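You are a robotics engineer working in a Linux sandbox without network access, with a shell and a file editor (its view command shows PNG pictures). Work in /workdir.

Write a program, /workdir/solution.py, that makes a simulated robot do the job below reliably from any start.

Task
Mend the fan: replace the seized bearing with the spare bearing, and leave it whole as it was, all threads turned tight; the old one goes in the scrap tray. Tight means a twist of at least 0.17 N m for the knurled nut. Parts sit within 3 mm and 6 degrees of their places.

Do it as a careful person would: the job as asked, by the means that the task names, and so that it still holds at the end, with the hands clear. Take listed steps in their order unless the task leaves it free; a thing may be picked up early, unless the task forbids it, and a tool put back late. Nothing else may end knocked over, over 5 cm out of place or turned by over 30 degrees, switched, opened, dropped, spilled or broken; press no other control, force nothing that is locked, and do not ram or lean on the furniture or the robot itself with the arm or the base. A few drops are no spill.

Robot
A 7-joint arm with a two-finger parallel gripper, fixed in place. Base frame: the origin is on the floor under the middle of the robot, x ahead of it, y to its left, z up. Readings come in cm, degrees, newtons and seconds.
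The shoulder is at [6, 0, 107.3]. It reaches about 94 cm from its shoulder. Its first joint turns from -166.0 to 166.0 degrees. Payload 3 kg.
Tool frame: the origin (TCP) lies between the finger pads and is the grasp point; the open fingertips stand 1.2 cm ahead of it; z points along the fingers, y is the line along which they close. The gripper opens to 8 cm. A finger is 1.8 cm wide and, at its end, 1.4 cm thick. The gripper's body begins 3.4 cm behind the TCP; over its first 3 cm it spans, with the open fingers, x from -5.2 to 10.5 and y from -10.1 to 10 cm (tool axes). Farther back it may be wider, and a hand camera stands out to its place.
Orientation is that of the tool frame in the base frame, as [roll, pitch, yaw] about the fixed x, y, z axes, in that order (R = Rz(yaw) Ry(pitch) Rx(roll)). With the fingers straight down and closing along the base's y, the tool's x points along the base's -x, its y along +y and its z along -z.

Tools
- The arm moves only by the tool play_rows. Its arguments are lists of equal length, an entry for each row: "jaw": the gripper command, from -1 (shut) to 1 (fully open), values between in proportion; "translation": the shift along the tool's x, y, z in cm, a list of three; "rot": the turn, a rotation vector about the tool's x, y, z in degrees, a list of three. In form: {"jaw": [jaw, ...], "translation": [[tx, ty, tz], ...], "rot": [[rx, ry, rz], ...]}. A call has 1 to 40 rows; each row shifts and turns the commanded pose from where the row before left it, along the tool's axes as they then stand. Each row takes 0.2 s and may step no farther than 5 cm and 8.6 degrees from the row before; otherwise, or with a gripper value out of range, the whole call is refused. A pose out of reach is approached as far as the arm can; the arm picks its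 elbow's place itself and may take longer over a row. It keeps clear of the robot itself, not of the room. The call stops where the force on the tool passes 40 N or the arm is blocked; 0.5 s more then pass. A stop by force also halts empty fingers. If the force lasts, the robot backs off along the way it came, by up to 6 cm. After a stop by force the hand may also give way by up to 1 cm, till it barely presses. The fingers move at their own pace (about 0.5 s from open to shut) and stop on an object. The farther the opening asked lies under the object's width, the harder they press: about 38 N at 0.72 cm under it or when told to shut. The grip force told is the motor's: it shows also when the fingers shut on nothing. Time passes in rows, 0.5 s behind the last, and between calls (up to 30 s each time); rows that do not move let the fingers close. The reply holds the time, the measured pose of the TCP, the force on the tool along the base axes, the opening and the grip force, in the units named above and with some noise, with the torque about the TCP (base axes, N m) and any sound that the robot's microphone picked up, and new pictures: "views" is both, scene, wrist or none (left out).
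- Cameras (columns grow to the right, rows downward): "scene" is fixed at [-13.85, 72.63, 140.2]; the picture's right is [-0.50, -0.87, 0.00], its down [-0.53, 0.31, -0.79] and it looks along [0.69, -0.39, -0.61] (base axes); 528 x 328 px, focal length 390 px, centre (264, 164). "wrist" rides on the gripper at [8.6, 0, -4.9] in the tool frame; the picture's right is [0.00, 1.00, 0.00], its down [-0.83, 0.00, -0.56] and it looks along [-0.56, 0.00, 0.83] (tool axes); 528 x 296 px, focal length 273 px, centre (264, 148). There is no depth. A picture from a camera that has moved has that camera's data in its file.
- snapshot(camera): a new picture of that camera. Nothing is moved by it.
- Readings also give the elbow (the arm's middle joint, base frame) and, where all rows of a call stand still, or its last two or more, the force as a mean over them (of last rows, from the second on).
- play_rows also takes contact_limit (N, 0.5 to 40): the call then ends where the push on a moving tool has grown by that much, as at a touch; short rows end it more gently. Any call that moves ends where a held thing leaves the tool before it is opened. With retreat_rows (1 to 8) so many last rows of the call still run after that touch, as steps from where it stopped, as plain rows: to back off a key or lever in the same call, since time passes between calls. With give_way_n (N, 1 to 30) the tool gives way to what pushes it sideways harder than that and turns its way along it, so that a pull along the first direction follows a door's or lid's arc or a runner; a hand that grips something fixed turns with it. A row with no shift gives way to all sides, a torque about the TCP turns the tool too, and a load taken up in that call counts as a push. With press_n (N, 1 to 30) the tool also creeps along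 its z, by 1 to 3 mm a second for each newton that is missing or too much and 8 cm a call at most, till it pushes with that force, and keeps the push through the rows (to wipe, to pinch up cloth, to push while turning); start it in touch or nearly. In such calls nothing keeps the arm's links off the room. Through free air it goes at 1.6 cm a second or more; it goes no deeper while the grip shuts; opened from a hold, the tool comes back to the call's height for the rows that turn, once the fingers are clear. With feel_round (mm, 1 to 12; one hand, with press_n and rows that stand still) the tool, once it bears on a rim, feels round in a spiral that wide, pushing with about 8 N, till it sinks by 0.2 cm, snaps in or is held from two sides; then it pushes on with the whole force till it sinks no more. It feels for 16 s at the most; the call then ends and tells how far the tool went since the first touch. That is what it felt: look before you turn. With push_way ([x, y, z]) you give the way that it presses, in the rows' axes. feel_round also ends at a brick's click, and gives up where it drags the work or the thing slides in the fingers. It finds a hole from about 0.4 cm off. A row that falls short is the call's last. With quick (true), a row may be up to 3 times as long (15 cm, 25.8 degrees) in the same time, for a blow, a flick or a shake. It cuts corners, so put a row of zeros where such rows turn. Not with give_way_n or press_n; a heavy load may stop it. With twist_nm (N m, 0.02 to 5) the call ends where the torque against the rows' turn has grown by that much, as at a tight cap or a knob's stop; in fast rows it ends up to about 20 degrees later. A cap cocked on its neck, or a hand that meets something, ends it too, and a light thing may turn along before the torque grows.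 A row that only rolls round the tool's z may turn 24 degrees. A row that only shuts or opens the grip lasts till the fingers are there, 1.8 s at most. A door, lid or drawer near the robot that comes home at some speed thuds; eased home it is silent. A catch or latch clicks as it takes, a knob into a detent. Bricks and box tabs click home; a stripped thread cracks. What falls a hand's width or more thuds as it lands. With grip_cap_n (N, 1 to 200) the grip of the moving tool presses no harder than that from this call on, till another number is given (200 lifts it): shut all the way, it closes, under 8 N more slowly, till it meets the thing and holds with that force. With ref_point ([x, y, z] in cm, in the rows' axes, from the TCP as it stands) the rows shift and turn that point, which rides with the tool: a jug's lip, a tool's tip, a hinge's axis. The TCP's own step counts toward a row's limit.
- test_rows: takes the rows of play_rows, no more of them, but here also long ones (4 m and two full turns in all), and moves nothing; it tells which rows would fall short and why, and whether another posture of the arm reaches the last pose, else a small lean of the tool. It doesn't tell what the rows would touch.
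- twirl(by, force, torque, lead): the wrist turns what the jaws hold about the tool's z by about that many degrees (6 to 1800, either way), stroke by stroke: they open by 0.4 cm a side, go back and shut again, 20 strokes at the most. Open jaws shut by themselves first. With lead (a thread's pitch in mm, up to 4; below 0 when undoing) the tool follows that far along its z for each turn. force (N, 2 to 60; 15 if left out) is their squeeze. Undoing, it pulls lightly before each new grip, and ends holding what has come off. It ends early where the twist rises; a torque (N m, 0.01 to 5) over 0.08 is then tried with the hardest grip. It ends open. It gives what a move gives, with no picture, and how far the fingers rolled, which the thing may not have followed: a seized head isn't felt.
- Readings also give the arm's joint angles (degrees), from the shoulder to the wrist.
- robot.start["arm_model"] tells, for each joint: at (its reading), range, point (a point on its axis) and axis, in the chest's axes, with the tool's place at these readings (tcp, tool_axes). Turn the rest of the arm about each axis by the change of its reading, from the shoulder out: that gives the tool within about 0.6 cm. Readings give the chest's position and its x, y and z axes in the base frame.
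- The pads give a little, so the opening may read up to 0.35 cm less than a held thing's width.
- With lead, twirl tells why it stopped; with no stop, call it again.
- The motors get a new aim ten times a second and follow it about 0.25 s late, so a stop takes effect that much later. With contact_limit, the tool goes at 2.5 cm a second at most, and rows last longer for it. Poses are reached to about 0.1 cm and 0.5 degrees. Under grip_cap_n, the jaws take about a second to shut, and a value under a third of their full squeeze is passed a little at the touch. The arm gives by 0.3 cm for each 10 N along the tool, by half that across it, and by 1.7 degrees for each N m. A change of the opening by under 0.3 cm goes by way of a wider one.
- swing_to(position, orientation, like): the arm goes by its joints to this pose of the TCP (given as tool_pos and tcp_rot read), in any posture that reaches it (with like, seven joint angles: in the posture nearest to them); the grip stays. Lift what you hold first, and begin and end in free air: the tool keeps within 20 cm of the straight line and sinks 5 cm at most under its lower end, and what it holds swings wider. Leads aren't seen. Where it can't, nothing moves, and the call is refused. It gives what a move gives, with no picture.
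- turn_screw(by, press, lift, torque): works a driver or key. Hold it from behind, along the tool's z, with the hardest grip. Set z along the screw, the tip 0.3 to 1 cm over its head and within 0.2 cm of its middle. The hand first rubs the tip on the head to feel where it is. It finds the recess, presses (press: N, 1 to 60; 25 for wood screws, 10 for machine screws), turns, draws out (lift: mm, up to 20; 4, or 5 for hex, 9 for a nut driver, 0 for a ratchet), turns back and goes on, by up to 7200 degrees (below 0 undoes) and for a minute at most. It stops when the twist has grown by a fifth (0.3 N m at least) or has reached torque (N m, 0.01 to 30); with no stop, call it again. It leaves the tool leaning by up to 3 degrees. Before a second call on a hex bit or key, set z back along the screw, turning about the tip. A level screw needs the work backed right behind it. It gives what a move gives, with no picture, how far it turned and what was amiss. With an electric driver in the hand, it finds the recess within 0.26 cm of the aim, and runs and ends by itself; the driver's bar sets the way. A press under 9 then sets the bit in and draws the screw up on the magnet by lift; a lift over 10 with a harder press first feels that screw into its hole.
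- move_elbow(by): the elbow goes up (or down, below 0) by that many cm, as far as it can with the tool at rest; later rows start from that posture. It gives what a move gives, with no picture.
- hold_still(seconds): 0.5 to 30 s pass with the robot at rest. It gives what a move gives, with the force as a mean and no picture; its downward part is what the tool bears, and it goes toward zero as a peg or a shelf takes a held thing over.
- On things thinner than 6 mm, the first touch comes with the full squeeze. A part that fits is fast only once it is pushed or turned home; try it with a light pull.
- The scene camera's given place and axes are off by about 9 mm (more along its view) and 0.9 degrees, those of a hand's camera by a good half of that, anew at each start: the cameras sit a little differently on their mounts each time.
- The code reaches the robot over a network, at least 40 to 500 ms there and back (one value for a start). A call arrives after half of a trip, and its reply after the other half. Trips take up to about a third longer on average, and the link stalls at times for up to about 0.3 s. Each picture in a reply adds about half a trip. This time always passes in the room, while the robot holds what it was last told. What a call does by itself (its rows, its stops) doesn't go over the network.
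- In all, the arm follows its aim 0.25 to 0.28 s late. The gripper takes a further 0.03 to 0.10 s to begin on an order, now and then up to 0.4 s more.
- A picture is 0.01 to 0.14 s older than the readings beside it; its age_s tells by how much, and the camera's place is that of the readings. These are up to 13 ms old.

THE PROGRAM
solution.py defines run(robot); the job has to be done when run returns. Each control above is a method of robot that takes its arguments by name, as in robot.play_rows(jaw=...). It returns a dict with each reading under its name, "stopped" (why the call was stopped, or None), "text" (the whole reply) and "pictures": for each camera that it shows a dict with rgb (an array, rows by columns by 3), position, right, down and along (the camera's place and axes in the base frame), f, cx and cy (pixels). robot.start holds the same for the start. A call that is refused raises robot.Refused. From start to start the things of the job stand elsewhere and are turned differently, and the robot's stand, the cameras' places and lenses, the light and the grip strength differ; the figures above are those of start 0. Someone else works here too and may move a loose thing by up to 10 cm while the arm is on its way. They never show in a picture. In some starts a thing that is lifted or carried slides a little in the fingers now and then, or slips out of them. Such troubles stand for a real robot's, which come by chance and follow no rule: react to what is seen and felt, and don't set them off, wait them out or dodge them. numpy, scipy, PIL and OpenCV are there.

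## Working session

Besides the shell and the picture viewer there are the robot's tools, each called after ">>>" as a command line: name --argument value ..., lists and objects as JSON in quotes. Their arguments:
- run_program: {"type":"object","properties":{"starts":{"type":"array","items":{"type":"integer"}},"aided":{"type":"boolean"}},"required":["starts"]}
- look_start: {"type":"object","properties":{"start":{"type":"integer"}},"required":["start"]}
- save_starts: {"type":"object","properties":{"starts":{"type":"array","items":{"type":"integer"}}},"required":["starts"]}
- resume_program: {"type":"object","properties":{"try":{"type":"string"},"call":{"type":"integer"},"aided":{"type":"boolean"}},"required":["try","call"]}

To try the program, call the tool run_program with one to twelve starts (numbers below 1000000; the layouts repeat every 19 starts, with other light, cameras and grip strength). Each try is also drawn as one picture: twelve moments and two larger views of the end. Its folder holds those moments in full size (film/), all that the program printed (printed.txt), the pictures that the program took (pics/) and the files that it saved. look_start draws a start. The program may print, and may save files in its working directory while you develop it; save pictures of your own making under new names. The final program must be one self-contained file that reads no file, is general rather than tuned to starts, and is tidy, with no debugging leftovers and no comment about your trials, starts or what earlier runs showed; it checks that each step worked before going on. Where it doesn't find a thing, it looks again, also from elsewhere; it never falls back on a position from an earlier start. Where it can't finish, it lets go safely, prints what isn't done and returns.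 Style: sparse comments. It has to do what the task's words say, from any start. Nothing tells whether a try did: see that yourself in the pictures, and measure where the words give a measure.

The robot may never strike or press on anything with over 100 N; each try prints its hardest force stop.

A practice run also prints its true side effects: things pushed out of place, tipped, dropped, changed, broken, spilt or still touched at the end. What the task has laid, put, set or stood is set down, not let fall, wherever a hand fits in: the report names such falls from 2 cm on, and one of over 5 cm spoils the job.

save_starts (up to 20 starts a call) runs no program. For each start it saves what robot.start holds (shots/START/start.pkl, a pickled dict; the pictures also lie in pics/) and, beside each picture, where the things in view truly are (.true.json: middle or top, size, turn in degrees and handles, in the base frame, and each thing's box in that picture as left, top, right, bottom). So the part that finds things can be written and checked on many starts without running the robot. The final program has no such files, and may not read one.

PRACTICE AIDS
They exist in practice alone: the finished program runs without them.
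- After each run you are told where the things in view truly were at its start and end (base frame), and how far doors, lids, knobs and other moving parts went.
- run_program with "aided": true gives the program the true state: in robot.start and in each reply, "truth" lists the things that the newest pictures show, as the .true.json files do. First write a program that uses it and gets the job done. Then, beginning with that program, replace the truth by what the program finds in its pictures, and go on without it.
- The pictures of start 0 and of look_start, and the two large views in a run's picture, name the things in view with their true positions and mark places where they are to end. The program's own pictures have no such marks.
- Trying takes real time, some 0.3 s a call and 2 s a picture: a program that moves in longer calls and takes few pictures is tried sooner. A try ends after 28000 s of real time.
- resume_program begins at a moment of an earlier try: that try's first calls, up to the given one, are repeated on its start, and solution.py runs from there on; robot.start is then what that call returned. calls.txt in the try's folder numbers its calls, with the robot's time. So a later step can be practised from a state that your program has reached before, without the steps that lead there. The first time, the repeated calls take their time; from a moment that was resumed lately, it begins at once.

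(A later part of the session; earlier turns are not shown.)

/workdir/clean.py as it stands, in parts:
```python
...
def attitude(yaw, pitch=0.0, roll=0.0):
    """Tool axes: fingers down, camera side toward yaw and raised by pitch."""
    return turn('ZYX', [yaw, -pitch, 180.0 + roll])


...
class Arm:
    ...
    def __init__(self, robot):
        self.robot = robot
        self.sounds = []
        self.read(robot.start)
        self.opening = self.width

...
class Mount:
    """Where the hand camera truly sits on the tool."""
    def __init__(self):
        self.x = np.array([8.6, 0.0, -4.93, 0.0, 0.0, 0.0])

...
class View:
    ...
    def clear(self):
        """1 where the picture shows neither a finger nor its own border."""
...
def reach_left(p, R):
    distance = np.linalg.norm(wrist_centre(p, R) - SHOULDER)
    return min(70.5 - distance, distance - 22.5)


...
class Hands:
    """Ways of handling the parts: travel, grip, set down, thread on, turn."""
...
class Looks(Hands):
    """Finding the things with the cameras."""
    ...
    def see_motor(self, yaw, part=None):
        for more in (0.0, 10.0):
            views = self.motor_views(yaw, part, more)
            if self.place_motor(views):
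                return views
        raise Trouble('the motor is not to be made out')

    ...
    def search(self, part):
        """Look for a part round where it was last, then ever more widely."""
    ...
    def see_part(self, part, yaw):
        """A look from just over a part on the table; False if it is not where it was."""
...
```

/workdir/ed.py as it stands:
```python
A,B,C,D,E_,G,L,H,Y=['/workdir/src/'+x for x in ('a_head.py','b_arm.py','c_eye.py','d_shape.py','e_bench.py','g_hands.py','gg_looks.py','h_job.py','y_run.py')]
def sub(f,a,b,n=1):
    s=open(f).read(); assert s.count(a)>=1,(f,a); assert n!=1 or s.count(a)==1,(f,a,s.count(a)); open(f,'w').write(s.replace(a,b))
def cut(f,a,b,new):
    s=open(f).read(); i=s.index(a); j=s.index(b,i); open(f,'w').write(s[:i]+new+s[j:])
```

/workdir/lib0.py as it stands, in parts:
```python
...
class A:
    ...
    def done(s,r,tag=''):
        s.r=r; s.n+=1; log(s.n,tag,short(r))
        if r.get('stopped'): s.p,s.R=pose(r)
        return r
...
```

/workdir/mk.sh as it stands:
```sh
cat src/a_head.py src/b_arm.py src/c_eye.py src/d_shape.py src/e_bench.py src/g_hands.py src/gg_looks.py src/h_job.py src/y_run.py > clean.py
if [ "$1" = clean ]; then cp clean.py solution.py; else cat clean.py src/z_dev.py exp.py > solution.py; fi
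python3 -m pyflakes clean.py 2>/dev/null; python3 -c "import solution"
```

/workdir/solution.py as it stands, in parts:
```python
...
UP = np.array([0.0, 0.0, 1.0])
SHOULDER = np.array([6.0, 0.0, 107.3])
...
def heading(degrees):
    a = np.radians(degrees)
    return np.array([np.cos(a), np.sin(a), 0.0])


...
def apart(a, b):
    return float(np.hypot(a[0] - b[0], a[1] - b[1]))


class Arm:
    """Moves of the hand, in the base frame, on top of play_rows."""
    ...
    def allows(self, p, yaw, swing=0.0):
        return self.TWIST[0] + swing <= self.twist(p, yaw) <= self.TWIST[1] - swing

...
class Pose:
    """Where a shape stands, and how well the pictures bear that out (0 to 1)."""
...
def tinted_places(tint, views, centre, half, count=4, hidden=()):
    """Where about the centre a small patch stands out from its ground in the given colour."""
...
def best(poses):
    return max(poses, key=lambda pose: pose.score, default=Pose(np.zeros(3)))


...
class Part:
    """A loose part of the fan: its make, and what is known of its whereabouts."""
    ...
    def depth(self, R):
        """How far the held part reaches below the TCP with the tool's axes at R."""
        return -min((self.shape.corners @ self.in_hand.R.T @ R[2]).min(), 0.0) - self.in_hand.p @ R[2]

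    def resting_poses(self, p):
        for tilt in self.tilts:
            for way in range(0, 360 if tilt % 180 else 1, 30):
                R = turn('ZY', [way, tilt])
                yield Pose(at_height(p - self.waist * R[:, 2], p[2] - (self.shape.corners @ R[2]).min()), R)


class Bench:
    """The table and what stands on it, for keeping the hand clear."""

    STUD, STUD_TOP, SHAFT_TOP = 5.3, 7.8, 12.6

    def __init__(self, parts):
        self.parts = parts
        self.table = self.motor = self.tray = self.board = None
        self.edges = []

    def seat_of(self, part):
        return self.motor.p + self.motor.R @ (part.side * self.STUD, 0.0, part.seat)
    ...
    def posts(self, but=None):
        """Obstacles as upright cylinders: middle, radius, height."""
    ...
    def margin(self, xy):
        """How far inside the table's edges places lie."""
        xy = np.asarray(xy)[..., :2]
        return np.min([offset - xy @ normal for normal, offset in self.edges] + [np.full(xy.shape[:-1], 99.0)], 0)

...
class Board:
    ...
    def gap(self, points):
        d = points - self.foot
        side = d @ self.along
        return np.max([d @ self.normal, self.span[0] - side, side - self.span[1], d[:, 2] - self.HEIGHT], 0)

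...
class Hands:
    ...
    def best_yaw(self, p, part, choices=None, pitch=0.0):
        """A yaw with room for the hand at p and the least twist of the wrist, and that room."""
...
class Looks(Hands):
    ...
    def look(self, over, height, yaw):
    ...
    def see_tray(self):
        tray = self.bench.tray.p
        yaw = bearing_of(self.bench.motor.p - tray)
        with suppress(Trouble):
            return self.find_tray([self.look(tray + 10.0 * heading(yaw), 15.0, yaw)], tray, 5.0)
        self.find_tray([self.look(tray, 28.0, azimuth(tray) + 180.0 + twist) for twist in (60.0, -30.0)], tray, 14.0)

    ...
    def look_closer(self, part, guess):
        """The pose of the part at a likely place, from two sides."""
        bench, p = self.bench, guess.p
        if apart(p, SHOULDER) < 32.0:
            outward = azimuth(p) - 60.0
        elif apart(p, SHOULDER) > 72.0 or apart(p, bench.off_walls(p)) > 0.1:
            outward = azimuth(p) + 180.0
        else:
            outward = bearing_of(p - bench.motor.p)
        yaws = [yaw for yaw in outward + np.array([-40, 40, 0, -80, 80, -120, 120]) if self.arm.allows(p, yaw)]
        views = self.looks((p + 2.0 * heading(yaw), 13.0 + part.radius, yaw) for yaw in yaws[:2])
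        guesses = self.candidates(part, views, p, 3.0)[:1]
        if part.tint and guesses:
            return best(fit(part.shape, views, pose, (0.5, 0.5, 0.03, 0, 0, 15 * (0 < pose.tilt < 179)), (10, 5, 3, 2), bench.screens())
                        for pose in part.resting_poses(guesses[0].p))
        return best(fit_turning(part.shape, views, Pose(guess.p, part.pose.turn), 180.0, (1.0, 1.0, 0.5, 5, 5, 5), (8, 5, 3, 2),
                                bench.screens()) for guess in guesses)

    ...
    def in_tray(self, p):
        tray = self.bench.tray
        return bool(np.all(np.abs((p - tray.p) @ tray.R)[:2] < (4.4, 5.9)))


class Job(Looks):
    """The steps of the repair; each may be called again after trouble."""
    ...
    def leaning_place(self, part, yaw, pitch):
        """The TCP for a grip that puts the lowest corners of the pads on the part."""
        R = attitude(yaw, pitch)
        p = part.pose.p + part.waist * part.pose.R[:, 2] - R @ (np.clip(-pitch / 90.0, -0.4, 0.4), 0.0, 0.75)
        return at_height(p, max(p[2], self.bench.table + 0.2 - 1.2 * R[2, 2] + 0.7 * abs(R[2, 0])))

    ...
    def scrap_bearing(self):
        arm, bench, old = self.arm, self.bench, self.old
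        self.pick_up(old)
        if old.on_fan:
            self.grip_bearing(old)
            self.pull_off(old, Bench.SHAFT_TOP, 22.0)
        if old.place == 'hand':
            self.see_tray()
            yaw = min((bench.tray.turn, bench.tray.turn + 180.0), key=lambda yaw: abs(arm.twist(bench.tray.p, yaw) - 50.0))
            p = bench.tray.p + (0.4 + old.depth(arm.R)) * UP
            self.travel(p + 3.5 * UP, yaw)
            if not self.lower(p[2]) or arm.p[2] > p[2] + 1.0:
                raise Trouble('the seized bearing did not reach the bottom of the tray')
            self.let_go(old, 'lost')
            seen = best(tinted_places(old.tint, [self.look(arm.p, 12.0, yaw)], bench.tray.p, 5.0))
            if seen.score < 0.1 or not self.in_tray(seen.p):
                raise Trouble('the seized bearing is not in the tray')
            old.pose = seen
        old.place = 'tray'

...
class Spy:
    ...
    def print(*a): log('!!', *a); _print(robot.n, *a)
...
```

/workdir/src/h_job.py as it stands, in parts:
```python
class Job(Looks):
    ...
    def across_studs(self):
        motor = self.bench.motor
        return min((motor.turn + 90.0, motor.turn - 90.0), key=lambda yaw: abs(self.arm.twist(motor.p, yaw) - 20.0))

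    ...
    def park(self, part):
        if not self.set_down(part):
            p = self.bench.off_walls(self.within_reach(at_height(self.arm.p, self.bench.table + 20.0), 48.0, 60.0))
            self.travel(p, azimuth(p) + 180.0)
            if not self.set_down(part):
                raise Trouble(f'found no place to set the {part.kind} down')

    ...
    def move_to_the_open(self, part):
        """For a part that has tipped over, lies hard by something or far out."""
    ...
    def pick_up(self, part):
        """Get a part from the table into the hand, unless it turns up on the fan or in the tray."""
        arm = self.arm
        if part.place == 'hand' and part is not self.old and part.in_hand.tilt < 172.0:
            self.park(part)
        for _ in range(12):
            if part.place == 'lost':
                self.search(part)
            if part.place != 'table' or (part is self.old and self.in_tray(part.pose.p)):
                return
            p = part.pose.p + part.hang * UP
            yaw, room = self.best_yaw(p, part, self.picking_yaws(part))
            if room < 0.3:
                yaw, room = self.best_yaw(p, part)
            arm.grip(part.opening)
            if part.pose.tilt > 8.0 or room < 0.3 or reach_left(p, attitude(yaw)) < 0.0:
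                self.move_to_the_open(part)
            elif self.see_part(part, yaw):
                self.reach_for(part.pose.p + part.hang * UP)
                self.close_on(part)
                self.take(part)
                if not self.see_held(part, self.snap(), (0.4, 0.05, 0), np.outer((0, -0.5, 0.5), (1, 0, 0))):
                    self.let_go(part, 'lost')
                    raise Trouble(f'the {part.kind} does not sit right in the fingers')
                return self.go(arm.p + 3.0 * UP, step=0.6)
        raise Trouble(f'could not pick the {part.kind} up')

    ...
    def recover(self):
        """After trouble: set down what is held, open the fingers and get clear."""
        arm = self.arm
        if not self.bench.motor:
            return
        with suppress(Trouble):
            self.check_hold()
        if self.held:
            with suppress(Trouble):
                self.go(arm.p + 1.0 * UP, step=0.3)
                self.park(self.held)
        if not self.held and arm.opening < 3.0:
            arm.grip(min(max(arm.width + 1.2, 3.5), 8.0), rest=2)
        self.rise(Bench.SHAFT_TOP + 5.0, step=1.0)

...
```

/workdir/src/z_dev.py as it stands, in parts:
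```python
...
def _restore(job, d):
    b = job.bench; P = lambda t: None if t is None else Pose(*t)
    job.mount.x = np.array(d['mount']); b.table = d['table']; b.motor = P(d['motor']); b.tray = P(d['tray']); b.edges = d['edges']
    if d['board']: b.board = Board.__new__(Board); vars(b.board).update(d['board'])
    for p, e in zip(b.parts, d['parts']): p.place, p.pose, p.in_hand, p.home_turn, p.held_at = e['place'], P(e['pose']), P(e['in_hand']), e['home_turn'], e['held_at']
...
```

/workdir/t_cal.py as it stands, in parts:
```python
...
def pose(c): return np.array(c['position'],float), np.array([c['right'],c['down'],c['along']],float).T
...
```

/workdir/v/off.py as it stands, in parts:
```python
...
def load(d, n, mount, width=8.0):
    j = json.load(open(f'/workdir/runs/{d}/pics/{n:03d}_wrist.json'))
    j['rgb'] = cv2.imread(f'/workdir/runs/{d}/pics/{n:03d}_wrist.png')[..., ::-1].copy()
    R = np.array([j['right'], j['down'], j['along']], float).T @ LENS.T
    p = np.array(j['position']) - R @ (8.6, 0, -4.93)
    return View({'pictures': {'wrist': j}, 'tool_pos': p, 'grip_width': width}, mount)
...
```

>>> run_program --starts '[158,159,160,161,162,163,164,165,166,167,168,169]' --aided false

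```text
start 158: the program ran to its end; ended at 1130 s after 459 calls; force stops 0; side effects: none; picture: runs/041_start158/film.png
truly, at the start (base frame, cm): exhaust fan motor middle [28.7, 52.2, 80.3], turned 18.0 degrees; end shield middle [29.3, 50.5, 81.5], turned 18.0 degrees; spare bearing middle [45.6, 60.1, 74.4], turned 102.0 degrees; knurled nut middle [24.2, 48.9, 81.4], turned 18.0 degrees; fan impeller middle [29.3, 50.5, 86.2], turned 18.0 degrees; tray top [5.0, 61.0, 74.4], turned 0.0 degrees
truly, at the end (base frame, cm): exhaust fan motor middle [28.8, 52.1, 80.3], turned 16.0 degrees; end shield middle [29.4, 50.3, 81.5], turned 16.0 degrees; knurled nut middle [24.3, 48.9, 81.4], turned -106.0 degrees; fan impeller middle [29.3, 50.4, 86.2], turned 16.0 degrees; seized bearing middle [4.2, 60.9, 74.8], turned 61.0 degrees; tray top [5.0, 61.0, 74.4], turned 0.0 degrees; fan leaflet middle [41.2, 77.0, 87.3], turned 2.0 degrees; scrap tray middle [5.0, 61.0, 75.2], turned 0.0 degrees
459 The fan is mended and the seized bearing lies in the scrap tray.

start 159: the program ran to its end; ended at 1141 s after 463 calls; force stops 0; side effects: none; picture: runs/041_start159/film.png
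truly, at the start (base frame, cm): exhaust fan motor middle [23.2, 52.0, 80.3], turned -58.0 degrees; end shield middle [21.6, 51.1, 81.5], turned -58.0 degrees; spare bearing middle [44.2, 52.6, 74.4], turned -169.0 degrees; fan impeller middle [21.6, 51.1, 86.2], turned -58.0 degrees; tray top [0.0, 61.0, 74.4], turned 0.0 degrees
truly, at the end (base frame, cm): exhaust fan motor middle [23.0, 51.7, 80.3], turned -59.0 degrees; end shield middle [21.5, 50.7, 81.5], turned -58.0 degrees; knurled nut middle [18.7, 55.3, 81.4], turned -179.0 degrees; knurled nut middle [24.3, 46.2, 81.4], turned -93.0 degrees; fan impeller middle [21.5, 50.7, 86.2], turned -58.0 degrees; seized bearing middle [-0.8, 60.9, 74.8], turned -91.0 degrees; tray top [0.0, 61.0, 74.4], turned 0.0 degrees; fan leaflet middle [27.8, 81.7, 87.3], turned -2.0 degrees; scrap tray middle [0.0, 61.0, 75.2], turned 0.0 degrees
412 Trying to fit the impeller: the fingers closed to 0.0 cm, not on the impeller.
463 The fan is mended and the seized bearing lies in the scrap tray.

start 160: the program ran to its end; ended at 663 s after 322 calls; force stops 0; side effects: none; picture: runs/041_start160/film.png
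truly, at the start (base frame, cm): exhaust fan motor middle [25.9, 48.8, 80.3], turned -9.0 degrees; end shield middle [25.7, 47.1, 81.5], turned -9.0 degrees; spare bearing middle [29.3, 61.0, 74.4], turned -13.0 degrees; knurled nut middle [20.4, 47.9, 81.4], turned -9.0 degrees; knurled nut middle [30.9, 46.2, 81.4], turned -9.0 degrees; fan impeller middle [25.7, 47.0, 86.2], turned -9.0 degrees; tray top [5.0, 56.0, 74.4], turned 0.0 degrees; scrap tray middle [5.0, 56.0, 75.2], turned 0.0 degrees
truly, at the end (base frame, cm): exhaust fan motor middle [25.8, 48.7, 80.3], turned -8.0 degrees; end shield middle [41.9, 54.4, 75.3], turned -13.0 degrees; spare bearing middle [22.1, 57.5, 74.4], turned -42.0 degrees; knurled nut middle [11.0, 42.8, 74.8], turned -159.0 degrees; knurled nut middle [40.8, 41.2, 74.8], turned -62.0 degrees; seized bearing middle [4.1, 55.9, 74.8], turned 90.0 degrees; tray top [5.0, 56.0, 74.4], turned 0.0 degrees; fan leaflet middle [35.9, 75.3, 87.3], turned 0.0 degrees; scrap tray middle [5.0, 56.0, 75.2], turned 0.0 degrees
213 Trying to fit the spare bearing: the fingers closed to 0.0 cm, not on the spare bearing.
229 Trying to fit the spare bearing: the fingers closed to 0.0 cm, not on the spare bearing.
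245 Trying to fit the spare bearing: the fingers closed to 0.0 cm, not on the spare bearing.
258 Trying to fit the spare bearing: the fingers closed to 0.0 cm, not on the spare bearing.
273 Trying to fit the spare bearing: the fingers closed to 0.0 cm, not on the spare bearing.
289 Trying to fit the spare bearing: the fingers closed to 0.0 cm, not on the spare bearing.
303 Trying to fit the spare bearing: the fingers closed to 0.0 cm, not on the spare bearing.
319 Trying to fit the spare bearing: the fingers closed to 0.0 cm, not on the spare bearing.
322 Not done: fit the spare bearing; fit the end shield; screw on the first nut; screw on the second nut; fit the impeller; clear the hand.

start 161: the program ran to its end; ended at 1108 s after 493 calls; force stops 0; side effects: none; picture: runs/041_start161/film.png
truly, at the start (base frame, cm): exhaust fan motor middle [40.6, 48.2, 80.3], turned -17.0 degrees; end shield middle [40.1, 46.5, 81.5], turned -17.0 degrees; spare bearing middle [54.1, 34.8, 74.4], turned -68.0 degrees; knurled nut middle [35.0, 48.0, 81.4], turned -17.0 degrees; fan impeller middle [40.1, 46.5, 86.2], turned -17.0 degrees; tray top [5.0, 51.0, 74.4], turned 0.0 degrees; scrap tray middle [5.0, 51.0, 75.2], turned 0.0 degrees
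truly, at the end (base frame, cm): exhaust fan motor middle [40.6, 48.1, 80.3], turned -18.0 degrees; end shield middle [40.0, 46.3, 81.5], turned -18.0 degrees; knurled nut middle [35.0, 48.0, 81.4], turned -41.0 degrees; knurled nut middle [45.1, 44.8, 81.4], turned 39.0 degrees; fan impeller middle [40.0, 46.4, 86.2], turned -18.0 degrees; fan leaflet middle [46.9, 71.8, 87.3], turned 6.0 degrees
493 The fan is mended and the seized bearing lies in the scrap tray.

start 162: the program ran to its end; ended at 1122 s after 445 calls; force stops 0; side effects: none; picture: runs/041_start162/film.png
truly, at the start (base frame, cm): exhaust fan motor middle [30.6, 56.0, 80.3], turned -39.0 degrees; end shield middle [29.5, 54.6, 81.5], turned -39.0 degrees; spare bearing middle [61.2, 54.3, 74.4], turned 11.0 degrees; knurled nut middle [25.4, 57.9, 81.4], turned -39.0 degrees; fan impeller middle [29.5, 54.6, 86.2], turned -39.0 degrees; tray top [5.0, 61.0, 74.4], turned 0.0 degrees; scrap tray middle [5.0, 61.0, 75.2], turned 0.0 degrees
truly, at the end (base frame, cm): exhaust fan motor middle [30.5, 56.1, 80.3], turned -38.0 degrees; end shield middle [29.4, 54.7, 81.5], turned -38.0 degrees; knurled nut middle [25.2, 57.9, 81.4], turned -71.0 degrees; knurled nut middle [33.6, 51.4, 81.4], turned -4.0 degrees; fan impeller middle [29.4, 54.7, 86.2], turned -38.0 degrees; fan leaflet middle [45.2, 81.9, 87.3], turned 5.0 degrees; scrap tray middle [5.0, 61.0, 75.2], turned 0.0 degrees
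253 Trying to fit the end shield: the fingers closed to 0.0 cm, not on the end shield.
445 The fan is mended and the seized bearing lies in the scrap tray.

start 163: the program ran to its end; ended at 1112 s after 419 calls; force stops 0; side effects: none; picture: runs/041_start163/film.png
truly, at the start (base frame, cm): exhaust fan motor middle [53.2, -31.4, 80.3], turned -94.0 degrees; end shield middle [51.4, -31.2, 81.5], turned -94.0 degrees; spare bearing middle [34.8, -27.2, 74.4], turned 13.0 degrees; knurled nut middle [51.8, -26.0, 81.4], turned -94.0 degrees; fan impeller middle [51.4, -31.2, 86.2], turned -94.0 degrees; tray top [51.0, 5.0, 74.4], turned -90.0 degrees; scrap tray middle [51.0, 5.0, 75.2], turned -90.0 degrees
truly, at the end (base frame, cm): exhaust fan motor middle [53.2, -31.3, 80.3], turned -94.0 degrees; end shield middle [51.4, -31.2, 81.5], turned -95.0 degrees; knurled nut middle [51.8, -25.9, 81.4], turned -56.0 degrees; knurled nut middle [50.9, -36.4, 81.4], turned -133.0 degrees; fan impeller middle [51.4, -31.1, 86.2], turned -94.0 degrees; seized bearing middle [51.1, 5.9, 74.8], turned -151.0 degrees; tray top [51.0, 5.0, 74.4], turned -90.0 degrees; fan leaflet middle [74.1, -30.4, 87.3], turned -90.0 degrees
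419 The fan is mended and the seized bearing lies in the scrap tray.

start 164: the program ran to its end; ended at 1243 s after 421 calls; force stops 0; side effects: none; picture: runs/041_start164/film.png
truly, at the start (base frame, cm): exhaust fan motor middle [27.9, 45.8, 80.3], turned 8.0 degrees; end shield middle [28.1, 44.0, 81.5], turned 8.0 degrees; spare bearing middle [41.1, 58.5, 74.4], turned 21.0 degrees; knurled nut middle [22.9, 43.3, 81.4], turned 8.0 degrees; fan impeller middle [28.1, 44.0, 86.2], turned 8.0 degrees; tray top [0.0, 56.0, 74.4], turned 0.0 degrees; scrap tray middle [0.0, 56.0, 75.2], turned 0.0 degrees
truly, at the end (base frame, cm): exhaust fan motor middle [27.9, 45.6, 80.3], turned 8.0 degrees; end shield middle [28.2, 43.8, 81.5], turned 7.0 degrees; knurled nut middle [22.9, 43.1, 81.4], turned -117.0 degrees; fan impeller middle [28.2, 43.9, 86.2], turned 7.0 degrees; seized bearing middle [-0.7, 56.1, 74.8], turned 90.0 degrees; tray top [0.0, 56.0, 74.4], turned 0.0 degrees; fan leaflet middle [31.4, 77.9, 87.3], turned 0.0 degrees; scrap tray middle [0.0, 56.0, 75.2], turned 0.0 degrees
421 The fan is mended and the seized bearing lies in the scrap tray.

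start 165: the program ran to its end; ended at 1115 s after 452 calls; force stops 0; side effects: none; picture: runs/041_start165/film.png
truly, at the start (base frame, cm): exhaust fan motor middle [51.8, 31.5, 80.3], turned -6.0 degrees; end shield middle [51.6, 29.7, 81.5], turned -6.0 degrees; spare bearing middle [70.3, 13.5, 74.4], turned 157.0 degrees; knurled nut middle [46.3, 30.2, 81.4], turned -6.0 degrees; knurled nut middle [56.9, 29.2, 81.4], turned -6.0 degrees; fan impeller middle [51.6, 29.7, 86.2], turned -6.0 degrees; tray top [39.6, 60.8, 74.4], turned -45.0 degrees; scrap tray middle [39.6, 60.8, 75.2], turned -45.0 degrees
truly, at the end (base frame, cm): exhaust fan motor middle [51.8, 31.5, 80.3], turned -7.0 degrees; end shield middle [51.6, 29.7, 81.5], turned -7.0 degrees; knurled nut middle [46.3, 30.3, 81.4], turned -39.0 degrees; knurled nut middle [56.9, 29.0, 81.4], turned -63.0 degrees; fan impeller middle [51.6, 29.7, 86.2], turned -7.0 degrees; seized bearing middle [38.8, 61.4, 74.8], turned 31.0 degrees; tray top [39.6, 60.8, 74.4], turned -45.0 degrees; fan leaflet middle [71.5, 56.8, 87.3], turned -48.0 degrees; scrap tray middle [39.6, 60.8, 75.2], turned -45.0 degrees
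452 The fan is mended and the seized bearing lies in the scrap tray.

start 166: the program ran to its end; ended at 1269 s after 452 calls; force stops 0; side effects: none; picture: runs/041_start166/film.png
truly, at the start (base frame, cm): exhaust fan motor middle [38.7, 71.5, 80.3], turned -30.0 degrees; end shield middle [37.8, 69.9, 81.5], turned -30.0 degrees; spare bearing middle [60.2, 54.5, 74.4], turned -162.0 degrees; knurled nut middle [42.4, 67.3, 81.4], turned -30.0 degrees; fan impeller middle [37.8, 69.9, 86.2], turned -30.0 degrees; tray top [10.0, 76.0, 74.4], turned 0.0 degrees
truly, at the end (base frame, cm): exhaust fan motor middle [38.5, 71.3, 80.3], turned -30.0 degrees; end shield middle [37.6, 69.7, 81.5], turned -30.0 degrees; knurled nut middle [33.0, 72.3, 81.4], turned -63.0 degrees; knurled nut middle [42.2, 67.1, 81.4], turned -59.0 degrees; fan impeller middle [37.6, 69.7, 86.2], turned -30.0 degrees; seized bearing middle [9.3, 76.0, 74.8], turned -90.0 degrees; tray top [10.0, 76.0, 74.4], turned 0.0 degrees; fan leaflet middle [51.9, 97.8, 87.3], turned -1.0 degrees; scrap tray middle [10.0, 76.0, 75.2], turned 0.0 degrees
452 The fan is mended and the seized bearing lies in the scrap tray.

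start 167: the program ran to its end; ended at 1183 s after 445 calls; force stops 0; side effects: none; picture: runs/041_start167/film.png
truly, at the start (base frame, cm): exhaust fan motor middle [38.1, 52.2, 80.3], turned 16.0 degrees; end shield middle [38.6, 50.5, 81.5], turned 16.0 degrees; spare bearing middle [21.9, 35.9, 74.4], turned 88.0 degrees; knurled nut middle [33.5, 49.0, 81.4], turned 16.0 degrees; fan impeller middle [38.6, 50.5, 86.2], turned 16.0 degrees; tray top [0.0, 51.0, 74.4], turned 0.0 degrees
truly, at the end (base frame, cm): exhaust fan motor middle [37.9, 52.2, 80.3], turned 15.0 degrees; end shield middle [38.4, 50.4, 81.5], turned 15.0 degrees; knurled nut middle [33.3, 49.0, 81.4], turned 10.0 degrees; fan impeller middle [38.4, 50.4, 86.2], turned 16.0 degrees; seized bearing middle [-0.6, 51.0, 74.8], turned 44.0 degrees; tray top [0.0, 51.0, 74.4], turned 0.0 degrees; fan leaflet middle [28.2, 73.3, 87.3], turned 1.0 degrees
209 Trying to fit the spare bearing: the fingers closed to 0.0 cm, not on the spare bearing.
445 The fan is mended and the seized bearing lies in the scrap tray.

start 168: the program ran to its end; ended at 999 s after 400 calls; force stops 0; side effects: none; picture: runs/041_start168/film.png
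truly, at the start (base frame, cm): exhaust fan motor middle [16.3, 51.7, 80.3], turned -10.0 degrees; end shield middle [15.9, 49.9, 81.5], turned -10.0 degrees; spare bearing middle [56.3, 52.8, 74.4], turned -167.0 degrees; knurled nut middle [10.7, 50.9, 81.4], turned -10.0 degrees; knurled nut middle [21.2, 49.0, 81.4], turned -10.0 degrees; fan impeller middle [15.9, 49.9, 86.2], turned -10.0 degrees; tray top [0.0, 61.0, 74.4], turned 0.0 degrees; scrap tray middle [0.0, 61.0, 75.2], turned 0.0 degrees
truly, at the end (base frame, cm): exhaust fan motor middle [16.2, 51.6, 80.3], turned -10.0 degrees; end shield middle [16.0, 49.8, 81.5], turned -10.0 degrees; knurled nut middle [10.7, 50.7, 81.4], turned 24.0 degrees; knurled nut middle [21.2, 49.0, 81.4], turned -47.0 degrees; fan impeller middle [15.9, 49.8, 86.2], turned -9.0 degrees; seized bearing middle [-1.0, 61.0, 74.8], turned 90.0 degrees; tray top [0.0, 61.0, 74.4], turned 0.0 degrees; scrap tray middle [0.0, 61.0, 75.2], turned 0.0 degrees
400 The fan is mended and the seized bearing lies in the scrap tray.

start 169: the program ran to its end; ended at 1054 s after 412 calls; force stops 0; side effects: none; picture: runs/041_start169/film.png
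truly, at the start (base frame, cm): exhaust fan motor middle [32.0, 54.5, 80.3], turned -16.0 degrees; end shield middle [31.5, 52.8, 81.5], turned -16.0 degrees; spare bearing middle [51.0, 47.6, 74.4], turned -160.0 degrees; knurled nut middle [26.4, 54.2, 81.4], turned -16.0 degrees; fan impeller middle [31.5, 52.8, 86.2], turned -16.0 degrees; tray top [18.4, 75.0, 74.4], turned -45.0 degrees; scrap tray middle [18.4, 75.0, 75.2], turned -45.0 degrees
truly, at the end (base frame, cm): exhaust fan motor middle [32.0, 54.4, 80.3], turned -15.0 degrees; end shield middle [31.6, 52.7, 81.5], turned -16.0 degrees; knurled nut middle [26.4, 54.0, 81.4], turned -48.0 degrees; knurled nut middle [36.6, 51.3, 81.4], turned -39.0 degrees; fan impeller middle [31.5, 52.7, 86.2], turned -15.0 degrees; seized bearing middle [17.7, 75.5, 74.8], turned -120.0 degrees; tray top [18.4, 75.0, 74.4], turned -45.0 degrees; fan leaflet middle [49.5, 72.4, 87.3], turned -50.0 degrees; scrap tray middle [18.4, 75.0, 75.2], turned -45.0 degrees
412 The fan is mended and the seized bearing lies in the scrap tray.
```

```bash
cd /workdir && python3 lg.py 041_start160 200 246 r
```

```text
200 14 {c2.5} p[4.91 55.89 76.46] r[180.0 0.2 -0.3] f[0.7 0.9 0.3] w2.89 g41.5 row 12TOUCH
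> let_go<scrap_bearing
201 2  p[4.91 55.89 76.46] r[180.0 0.2 -0.3] F[0.16 -0.15 0.12] w4.29 g0.1
> scrap_bearing
202 8 {} p[4.98 55.76 85.91] r[180.0 0.2 0.2] f[-0.3 0.5 0.5] w4.29 g0.1 #28
> pick_up<fit_spare
203 1  p[4.98 55.77 85.91] r[180.0 0.2 0.2] F[0.17 -0.09 -0.01] w4.59 g0.0
> move_to_the_open<pick_up<fit_spare
204 1  p[4.98 55.77 85.9] r[180.0 0.2 0.2] F[-0.19 0.21 0.0] w4.59 g0.0
> lean_in<move_to_the_open<pick_up
205 test every row is in reach
206 13  p[29.34 60.9 80.75] r[179.9 -10.0 -90.0] f[-0.5 0.5 0.5] w4.59 g0.1
> reach_for<lean_in<move_to_the_open
207 8 {c3.5} p[29.3 60.9 77.0] r[-179.9 -10.0 -90.3] f[-0.3 1.0 0.3] w4.59 g0.1
208 10 {c3.5} p[29.36 60.74 75.57] r[180.0 -10.0 -90.3] f[-0.5 0.4 -0.1] w4.59 g0.0
209 1  p[29.21 60.96 75.47] r[180.0 -10.0 -90.3] f[-0.1 -0.2 -0.3] w4.59 g0.0
210 1  p[29.32 60.9 75.46] r[180.0 -10.0 -90.3] f[-0.7 0.8 0.0] w4.59 g0.0
211 1  p[29.31 60.9 75.46] r[180.0 -10.0 -90.3] f[0.2 -0.2 -1.2] w4.59 g0.1
> close_on<move_to_the_open<pick_up
212 3 {cap30.0} p[29.31 60.89 75.53] r[180.0 -10.0 -90.3] F[-0.01 0.0 -0.09] w0.0 g24.7
213 2  p[29.31 60.89 75.53] r[180.0 -10.0 -90.3] F[-0.21 -0.05 0.08] w4.59 g0.1
!! Trying to fit the spare bearing: the fingers closed to 0.0 cm, not on the spare bearing.
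> rise<recover
214 17  p[29.17 60.85 91.49] r[180.0 -10.0 -90.4] f[0.7 -0.3 -0.4] w4.59 g0.1
> pick_up<fit_spare
215 1  p[29.16 60.87 91.5] r[-180.0 -10.0 -90.3] F[0.0 0.23 0.05] w4.59 g0.1
> move_to_the_open<pick_up<fit_spare
216 1  p[29.16 60.87 91.5] r[-180.0 -10.0 -90.3] F[-0.16 0.37 -0.1] w4.59 g0.1
> lean_in<move_to_the_open<pick_up
217 test every row is in reach
218 8  p[29.38 60.96 80.64] r[180.0 -10.0 -89.9] f[0.5 1.2 0.5] w4.59 g0.1
> reach_for<lean_in<move_to_the_open
219 1  p[29.35 60.9 80.63] r[180.0 -10.0 -89.9] f[0.3 0.6 -0.1] w4.59 g0.1
220 8 {c3.5} p[29.35 60.8 77.05] r[180.0 -10.0 -89.9] f[0.4 -0.3 0.3] w4.59 g0.0
221 10 {c3.5} p[29.24 60.99 75.61] r[180.0 -10.0 -89.9] f[0.5 -0.3 0.6] w4.59 g0.1
222 1  p[29.37 60.9 75.48] r[180.0 -10.0 -89.9] f[0.1 -0.2 -0.1] w4.59 g0.1
223 1  p[29.23 60.89 75.61] r[180.0 -10.0 -89.9] f[0.7 0.6 -0.9] w4.59 g0.1
224 1  p[29.23 60.89 75.47] r[180.0 -10.0 -89.9] f[0.3 0.4 0.8] w4.59 g0.1
225 1  p[29.35 60.82 75.37] r[180.0 -10.0 -89.9] f[0.1 -0.7 0.9] w4.59 g0.1
226 1  p[29.29 60.97 75.48] r[180.0 -10.0 -89.9] f[0.0 -0.5 -0.7] w4.59 g0.1
227 1  p[29.35 60.89 75.54] r[180.0 -10.0 -89.9] f[0.6 0.0 -0.5] w4.59 g0.2
> close_on<move_to_the_open<pick_up
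228 3 {cap30.0} p[29.32 60.84 75.58] r[180.0 -10.0 -89.9] F[0.15 -0.11 -0.08] w0.0 g29.1
229 2  p[29.32 60.84 75.58] r[180.0 -10.0 -89.9] F[0.03 0.05 -0.08] w4.56 g0.1
!! Trying to fit the spare bearing: the fingers closed to 0.0 cm, not on the spare bearing.
> rise<recover
230 17  p[29.21 60.92 91.51] r[180.0 -10.0 -89.9] f[-0.4 0.2 -0.1] w4.56 g0.2
> pick_up<fit_spare
231 1  p[29.22 60.94 91.6] r[180.0 -10.0 -89.9] F[0.06 0.33 0.01] w4.56 g0.0
> move_to_the_open<pick_up<fit_spare
232 1  p[29.22 60.94 91.59] r[180.0 -10.0 -89.9] F[-0.18 0.26 0.44] w4.56 g0.0
> lean_in<move_to_the_open<pick_up
233 test every row is in reach
234 8  p[29.41 61.1 80.44] r[180.0 -10.0 -89.9] f[-0.1 -0.1 0.0] w4.56 g0.1
> reach_for<lean_in<move_to_the_open
235 1  p[29.34 60.85 80.46] r[180.0 -10.0 -89.9] f[-0.2 0.9 0.5] w4.56 g0.1
236 7 {c3.5} p[29.17 60.76 77.19] r[180.0 -10.0 -89.9] f[0.0 -0.5 -0.1] w4.56 g0.0
237 11 {c3.5} p[29.33 60.89 75.53] r[180.0 -10.0 -89.9] f[-0.3 -0.2 0.1] w4.56 g0.1
238 1  p[29.32 60.88 75.43] r[180.0 -10.0 -89.9] f[-0.4 -0.2 -0.2] w4.56 g0.0
239 1  p[29.32 60.91 75.53] r[180.0 -10.0 -89.9] f[0.7 -0.9 0.4] w4.56 g0.1
240 1  p[29.26 60.8 75.62] r[180.0 -10.0 -89.9] f[1.1 -0.2 -0.2] w4.56 g0.1
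241 1  p[29.2 60.93 75.48] r[180.0 -10.0 -89.9] f[-0.4 0.8 0.9] w4.56 g0.1
242 1  p[29.2 60.93 75.48] r[180.0 -10.0 -89.9] f[-0.6 0.1 0.3] w4.56 g0.1
243 1  p[29.29 60.86 75.49] r[180.0 -10.0 -89.9] f[-0.6 0.7 -0.2] w4.56 g0.0
> close_on<move_to_the_open<pick_up
244 3 {cap30.0} p[29.29 60.86 75.5] r[180.0 -10.0 -89.9] F[-0.04 0.1 0.1] w0.0 g32.2
245 2  p[29.29 60.86 75.5] r[180.0 -10.0 -89.9] F[0.12 -0.21 0.07] w4.56 g0.0
!! Trying to fit the spare bearing: the fingers closed to 0.0 cm, not on the spare bearing.
> rise<recover
246 17  p[29.24 60.8 91.47] r[180.0 -10.0 -89.9] f[-0.2 -0.4 -0.3] w4.56 g0.1
> pick_up<fit_spare
```

View /workdir/runs/041_start160/film.png

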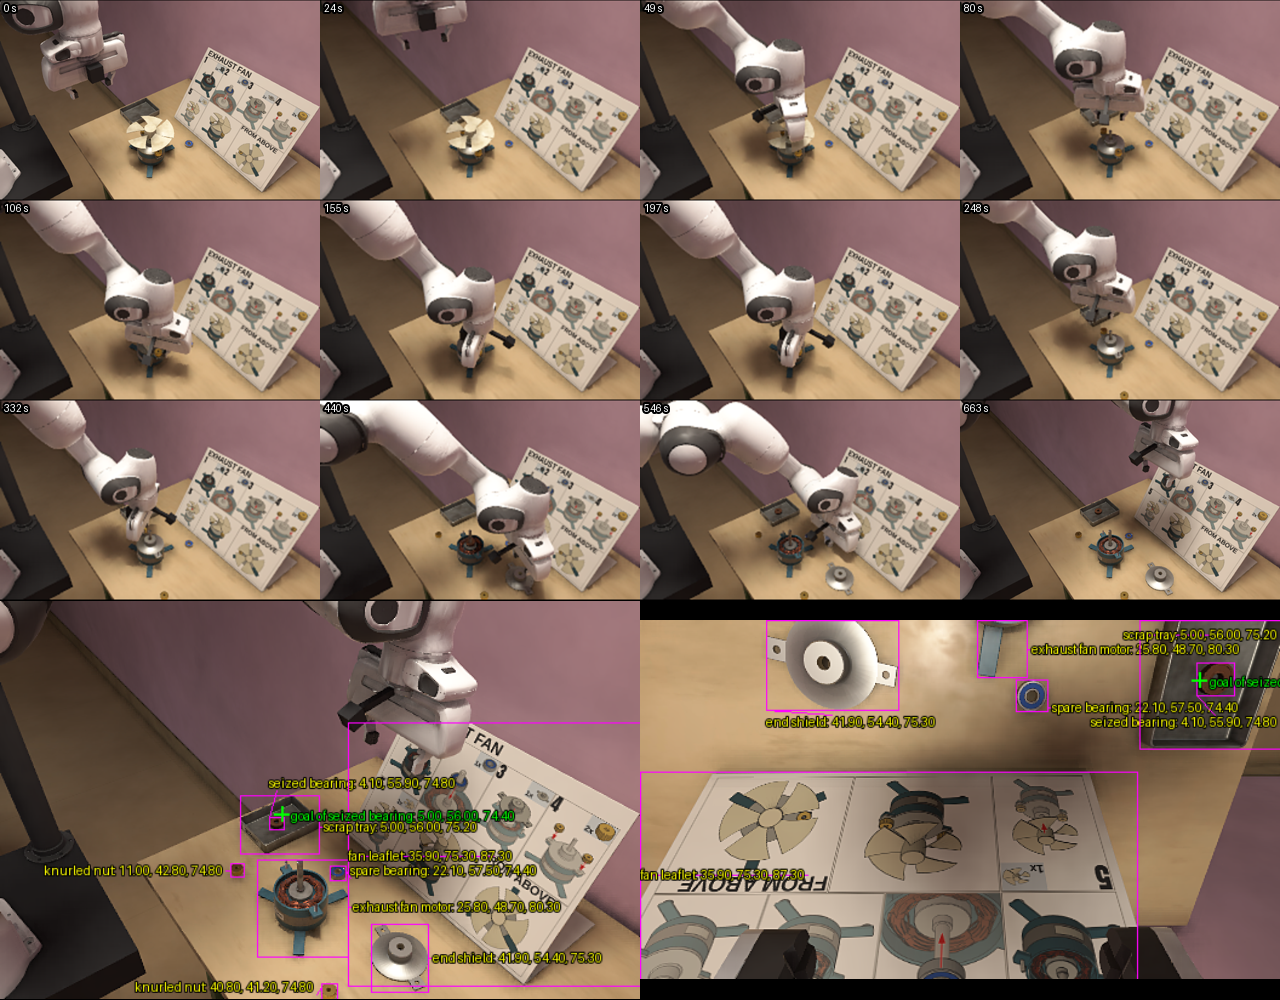

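```bash
cd /workdir && cat > /tmp/e.py <<'EOF'
from ed import *
sub(H, '''            if part.place == 'lost':
                self.search(part)
            if part.place != 'table' or''', '''            searched = part.place == 'lost'
            if searched:
                self.search(part)
            if part.place != 'table' or''')
sub(H, '''                self.move_to_the_open(part)
            elif''', '''                part.place = 'lost'  # this grip is blind, so it needs a fresh sighting
                if searched:
                    self.move_to_the_open(part)
            elif''')
sub(H, '''                self.park(self.held)
        if not self.held and''', '''                self.park(self.held)
                self.see_motor(self.across_studs())
        if not self.held and''')
sub(H, '''"""After trouble: set down what is held, open the fingers and get clear."""''', '''"""After trouble: set down what is held and look at the motor again; open the fingers and get clear."""''')
EOF
python3 - < /tmp/e.py && sh mk.sh && grep -n "place" src/h_job.py | sed -n 1,30p; grep -l "does not get tight" runs/03*/printed.txt
```

```text
37:                raise Trouble(f'found no place to set the {part.kind} down')
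40:        """Put the held part on a free place, as upright as the hand can turn it."""
72:    def leaning_place(self, part, yaw, pitch):
81:            p = self.leaning_place(part, yaw, pitch)
86:        part.place = part.place if part.on_fan else 'lost'
94:            p, R = self.leaning_place(part, yaw, pitch), attitude(yaw, pitch)
124:        if part.place == 'hand' and part is not self.old and part.in_hand.tilt < 172.0:
127:            searched = part.place == 'lost'
130:            if part.place != 'table' or (part is self.old and self.in_tray(part.pose.p)):
138:                part.place = 'lost'  # this grip is blind, so it needs a fresh sighting
152:        if part.place == 'lost':
156:        if part.place == 'hand':
166:        lift = lift if part.place == 'loose' or lift > 0.25 else 0.0
203:        nut.place = 'loose'
226:            p, R = self.leaning_place(bearing, yaw, pitch), attitude(yaw, pitch)
240:        if old.place == 'hand':
248:            seen = best(tinted_places(old.tint, [self.look(arm.p, 12.0, yaw)], bench.tray.p, 5.0))
252:        old.place = 'tray'
267:        pose = self.held_pose(part) if part.place == 'hand' else part.pose
281:        part.place = 'fan' if lift < (0.22 if fast else 0.03) else 'loose'
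282:        if part.place == 'loose':
288:        if spare.place == 'hand':
327:        if nut.place == 'hand':
runs/030_start62/printed.txt
runs/030_start63/printed.txt
runs/030_start67/printed.txt
```

```bash
cd /workdir && cat > /tmp/e.py <<'EOF'
from ed import *
cut(H, "            if part.pose.tilt > 8.0 or room < 0.3", "            elif self.see_part(part, yaw):", '''            awkward = part.pose.tilt > 8.0 or room < 0.3 or reach_left(p, attitude(yaw)) < 0.0
            if awkward and searched:
                self.move_to_the_open(part)
            elif awkward:
                part.place = 'lost'  # a leaning grip is blind, so it wants a fresh sighting
''')
EOF
python3 - < /tmp/e.py && cat > v/mkexp.py <<'EOF'
import sys,pickle,numpy as np
run,pic,step=sys.argv[1],int(sys.argv[2]),int(sys.argv[3])
st=pickle.load(open(f'/workdir/runs/{run}/meta.pkl','rb'))[pic]['state']
np.set_printoptions(precision=6,threshold=9999)
open('/workdir/exp.py','w').write(f'''
from numpy import array, float32
STATE = {st!r}
def _i(self, robot):
    Hands.__init__(self, robot); self.mount = Mount(); self.overview = []
Looks.__init__ = _i
def SETUP(job):
    _restore(job, STATE)
    {sys.argv[4] if len(sys.argv)>4 else 'pass'}
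    steps = job.steps; job.steps = lambda: steps()[{step}:{sys.argv[5] if len(sys.argv)>5 else ''}]
''')
EOF
python3 v/mkexp.py 041_start160 28 6 "job.old.place='tray'; job.old.pose=Pose([4.1,55.9,74])" 7 && sh mk.sh && tail -3 runs/041_start160/calls.txt
```

```text
320 659.5 s play_rows
321 660.5 s play_rows
322 662.5 s play_rows
```

>>> resume_program --try "041_start160" --call 214 --aided false

```text
start 160: the program ran to its end; ended at 635 s after 79 calls; force stops 0; side effects: none; picture: runs/042_start160/film.png
truly, at the start (base frame, cm): exhaust fan motor middle [25.9, 48.8, 80.3], turned -9.0 degrees; end shield middle [25.7, 47.1, 81.5], turned -9.0 degrees; spare bearing middle [29.3, 61.0, 74.4], turned -13.0 degrees; knurled nut middle [20.4, 47.9, 81.4], turned -9.0 degrees; knurled nut middle [30.9, 46.2, 81.4], turned -9.0 degrees; fan impeller middle [25.7, 47.0, 86.2], turned -9.0 degrees; tray top [5.0, 56.0, 74.4], turned 0.0 degrees; scrap tray middle [5.0, 56.0, 75.2], turned 0.0 degrees
truly, at the end (base frame, cm): exhaust fan motor middle [25.8, 48.7, 80.3], turned -8.0 degrees; end shield middle [41.9, 54.4, 75.3], turned -12.0 degrees; spare bearing middle [25.6, 46.9, 81.1], turned 60.0 degrees; knurled nut middle [11.0, 42.6, 74.8], turned -159.0 degrees; knurled nut middle [40.8, 41.2, 74.8], turned -62.0 degrees; seized bearing middle [3.9, 55.9, 74.8], turned 89.0 degrees; tray top [5.0, 56.0, 74.4], turned 0.0 degrees; scrap tray middle [5.0, 56.0, 75.2], turned 0.0 degrees; fan leaflet middle [35.9, 75.3, 87.3], turned 0.0 degrees
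79 The fan is mended and the seized bearing lies in the scrap tray.
```

```bash
cd /workdir && python3 lg.py 042_start160 v | cut -c1-170; : > exp.py; sh mk.sh
```

```text
4 * candidates [[22.48 57.68 73.99] t0.0 tilt0 s0.25, [26.68 54.08 73.99] t0.0 tilt0 s0.20, [17.68 43.88 73.99] t0.0 tilt0 s0.19, [32.38 42.68 73.99] t0.0 tilt0 s0.16] | 
6 * candidates [[22.48 57.68 73.99] t0.0 tilt0 s0.23] | spare bearing/lost [29.28 60.88 73.99] t0.0 tilt0 s0.54
6 * look_closer [22.12 57.54 73.99] t0.0 tilt0 s0.64 | spare bearing/lost [29.28 60.88 73.99] t0.0 tilt0 s0.54
6 * search None | spare bearing/table [22.12 57.54 73.99] t0.0 tilt0 s0.64 17s
28 * see_part True | spare bearing/table [16.57 57.14 73.99] t9.7 tilt0 s0.64
36 * see_held True | spare bearing/hand [16.57 57.14 73.99] t9.7 tilt0 s0.64 ih[0.04 0.   1.43] s
39 * see_held True | spare bearing/hand [16.57 57.14 73.99] t9.7 tilt0 s0.64 ih[ 0.03 -0.01  1.41] s
39 * bring [25.58 46.94 73.99] t-8.1 tilt0 s0.51 8s
60 * place_motor True [25.58 46.89 73.99] t-7.9 tilt0 s0.49
60 * lift_of 0.08 | spare bearing/loose [25.58 46.93 80.68] t102.3 tilt0 s0.58
70    heard: snap
79 * place_motor True [25.57 46.92 73.99] t-7.9 tilt0 s0.51
79 * lift_of 0.04 | spare bearing/fan [25.59 46.92 80.63] t102.3 tilt0 s0.56
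79 !! The fan is mended and the seized bearing lies in the scrap tray.
```

```bash
cd /workdir && cat > /tmp/e.py <<'EOF'
from ed import *
sub(E_, "STUD, STUD_TOP, SHAFT_TOP = 5.3, 7.8, 12.6", "STUD, STUD_TOP, SHAFT_TOP, TRAY_FLOOR = 5.3, 7.8, 12.6, 0.4")
sub(H, "(0.4 + old.depth(arm.R)) * UP", "(Bench.TRAY_FLOOR + old.depth(arm.R)) * UP")
sub(L, '''        if part.tint and guesses:
''', '''        if part.tint and guesses:
            ground = guesses[0].p + Bench.TRAY_FLOOR * self.in_tray(p) * UP
''')
sub(L, "part.resting_poses(guesses[0].p))", "part.resting_poses(ground))")
sub(H, '''            seen = best(tinted_places(old.tint, [self.look(arm.p, 12.0, yaw)], bench.tray.p, 5.0))
''', '''            seen = best(tinted_places(old.tint, [self.look(arm.p, 12.0, yaw)], bench.tray.p, 5.0))
            self.see_tray()
''')
EOF
python3 - < /tmp/e.py && sh mk.sh && cat > v/sweep.py <<'EOF'
import sys,glob,pickle,time,itertools; sys.path.insert(0,'/workdir')
import numpy as np, solution as S
from solution import *
from multiprocessing import Pool
from PIL import Image, ImageDraw
def blank():
    job=S.Job.__new__(S.Job); job.mount=S.Mount(); job.arm=Arm.__new__(Arm)
    job.impeller,job.shield,job.old,job.spare=S.Part('impeller'),S.Part('end shield'),S.Part('seized bearing'),S.Part('spare bearing')
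    job.nuts=[S.Part('nut',1),S.Part('nut',-1)]
    job.bench=S.Bench([job.impeller,job.shield,*job.nuts,job.old,job.spare]); return job
def grade(job,part):
    b=job.bench; p=part.pose.p+part.hang*UP
    yaw,room=job.best_yaw(p,part)
    if room>=0.3 and reach_left(p,attitude(yaw))>=0: return 0
    bestroom=-9
    for pitch in (10,29,-9,48,-28,19.5,38.5,0.5,-18.5):
        for yaw in np.arange(0,360,10.):
            q,R=job.leaning_place(part,yaw,pitch),attitude(yaw,pitch)
            if job.arm.allows(q,yaw) and reach_left(q,R)>0:
                bestroom=max(bestroom,b.room(q,yaw,pitch,part.opening,part))
                if bestroom>0.15: return 1
    return 2 if bestroom>-0.5 else 3
def one(f):
    m=pickle.load(open(f,'rb')); out=[]; done=set(); rng=np.random.default_rng(1)
    for e in m:
        if not e['tag'].startswith('see_part'): continue
        job=blank(); S._restore(job,e['state']); b=job.bench; at=np.array(e['reply']['tool_pos'])
        k=min((i for i,p in enumerate(b.parts) if p.place=='table'),key=lambda i:apart(b.parts[i].pose.p,at))
        if k in done: continue
        done.add(k); part=b.parts[k]; p0=part.pose.p.copy(); t=part.pose.turn
        for _ in range(24):
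            p=p0+rng.uniform(4,10)*heading(rng.uniform(0,360))
            if min(apart(p,c)-r for c,r,h in b.posts(part))<part.radius+0.3 or b.margin(p)<part.radius+1: continue
            if b.board and b.board.gap(p[None])[0]<(part.radius+0.5)*0.86: continue
            part.pose=Pose(p,t); g=grade(job,part)
            out.append((f.split('/')[-2],k,g,round(apart(p,b.motor.p),1),round(float(b.board.gap(p[None])[0]),1) if b.board else 99,round(apart(p,b.tray.p),1),round(apart(p,SHOULDER)),round(min([o-p[:2]@n for n,o in b.walls]+[99]))))
        part.pose=Pose(p0,t)
    return out
fs={}
for f in sorted(glob.glob('/workdir/runs/03[67]*/meta.pkl')+glob.glob('/workdir/runs/041*/meta.pkl')): fs.setdefault(int(f.split('start')[1].split('/')[0])%19,f)
with Pool(2) as P: res=sum(P.map(one,list(fs.values())),[])
for k in (0,1,2,3,5): print(k,np.bincount([r[2] for r in res if r[1]==k],minlength=4))
print('run part grade motor board tray reach wall')
for r in res:
    if r[2]>=2: print(*r)
EOF
OMP_NUM_THREADS=1 timeout 560 python3 v/sweep.py
```

```text
0 [296   4   0   0]
1 [117   7   0   0]
2 [251  83  23   1]
3 [249  99   2   0]
5 [260  52   0   0]
run part grade motor board tray reach wall
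036_start112 2 2 8.8 18.6 33.7 51 52
036_start114 2 2 8.7 7.1 43.1 66 31
036_start114 2 3 14.4 2.2 45.5 72 25
036_start114 2 2 12.0 13.1 50.4 61 33
036_start114 2 2 8.0 13.5 46.4 60 37
036_start115 2 2 8.9 17.8 33.6 50 44
036_start115 2 2 8.6 18.3 31.9 49 45
036_start115 2 2 8.1 16.2 33.8 53 42
036_start115 3 2 21.4 2.3 11.7 64 25
036_start117 2 2 10.6 17.3 34.7 60 44
036_start117 2 2 8.7 21.7 32.8 54 50
036_start118 2 2 10.8 17.2 30.5 59 40
036_start118 2 2 8.6 18.8 24.4 54 41
036_start120 2 2 10.4 13.2 35.8 62 42
036_start120 2 2 10.0 7.2 30.6 65 35
036_start120 2 2 14.7 3.7 32.9 70 31
036_start120 2 2 13.4 4.7 32.2 69 32
036_start120 2 2 8.4 12.5 33.6 61 41
037_start124 2 2 8.9 17.4 34.0 60 43
037_start125 2 2 8.1 17.9 38.6 50 40
037_start128 2 2 9.9 21.4 23.3 68 44
037_start128 2 2 9.8 23.2 26.7 67 46
037_start128 3 2 10.7 17.5 18.8 72 39
037_start129 2 2 9.5 17.1 46.0 59 38
037_start129 2 2 8.6 18.6 39.6 53 41
037_start129 2 2 8.5 18.4 41.8 55 41
```

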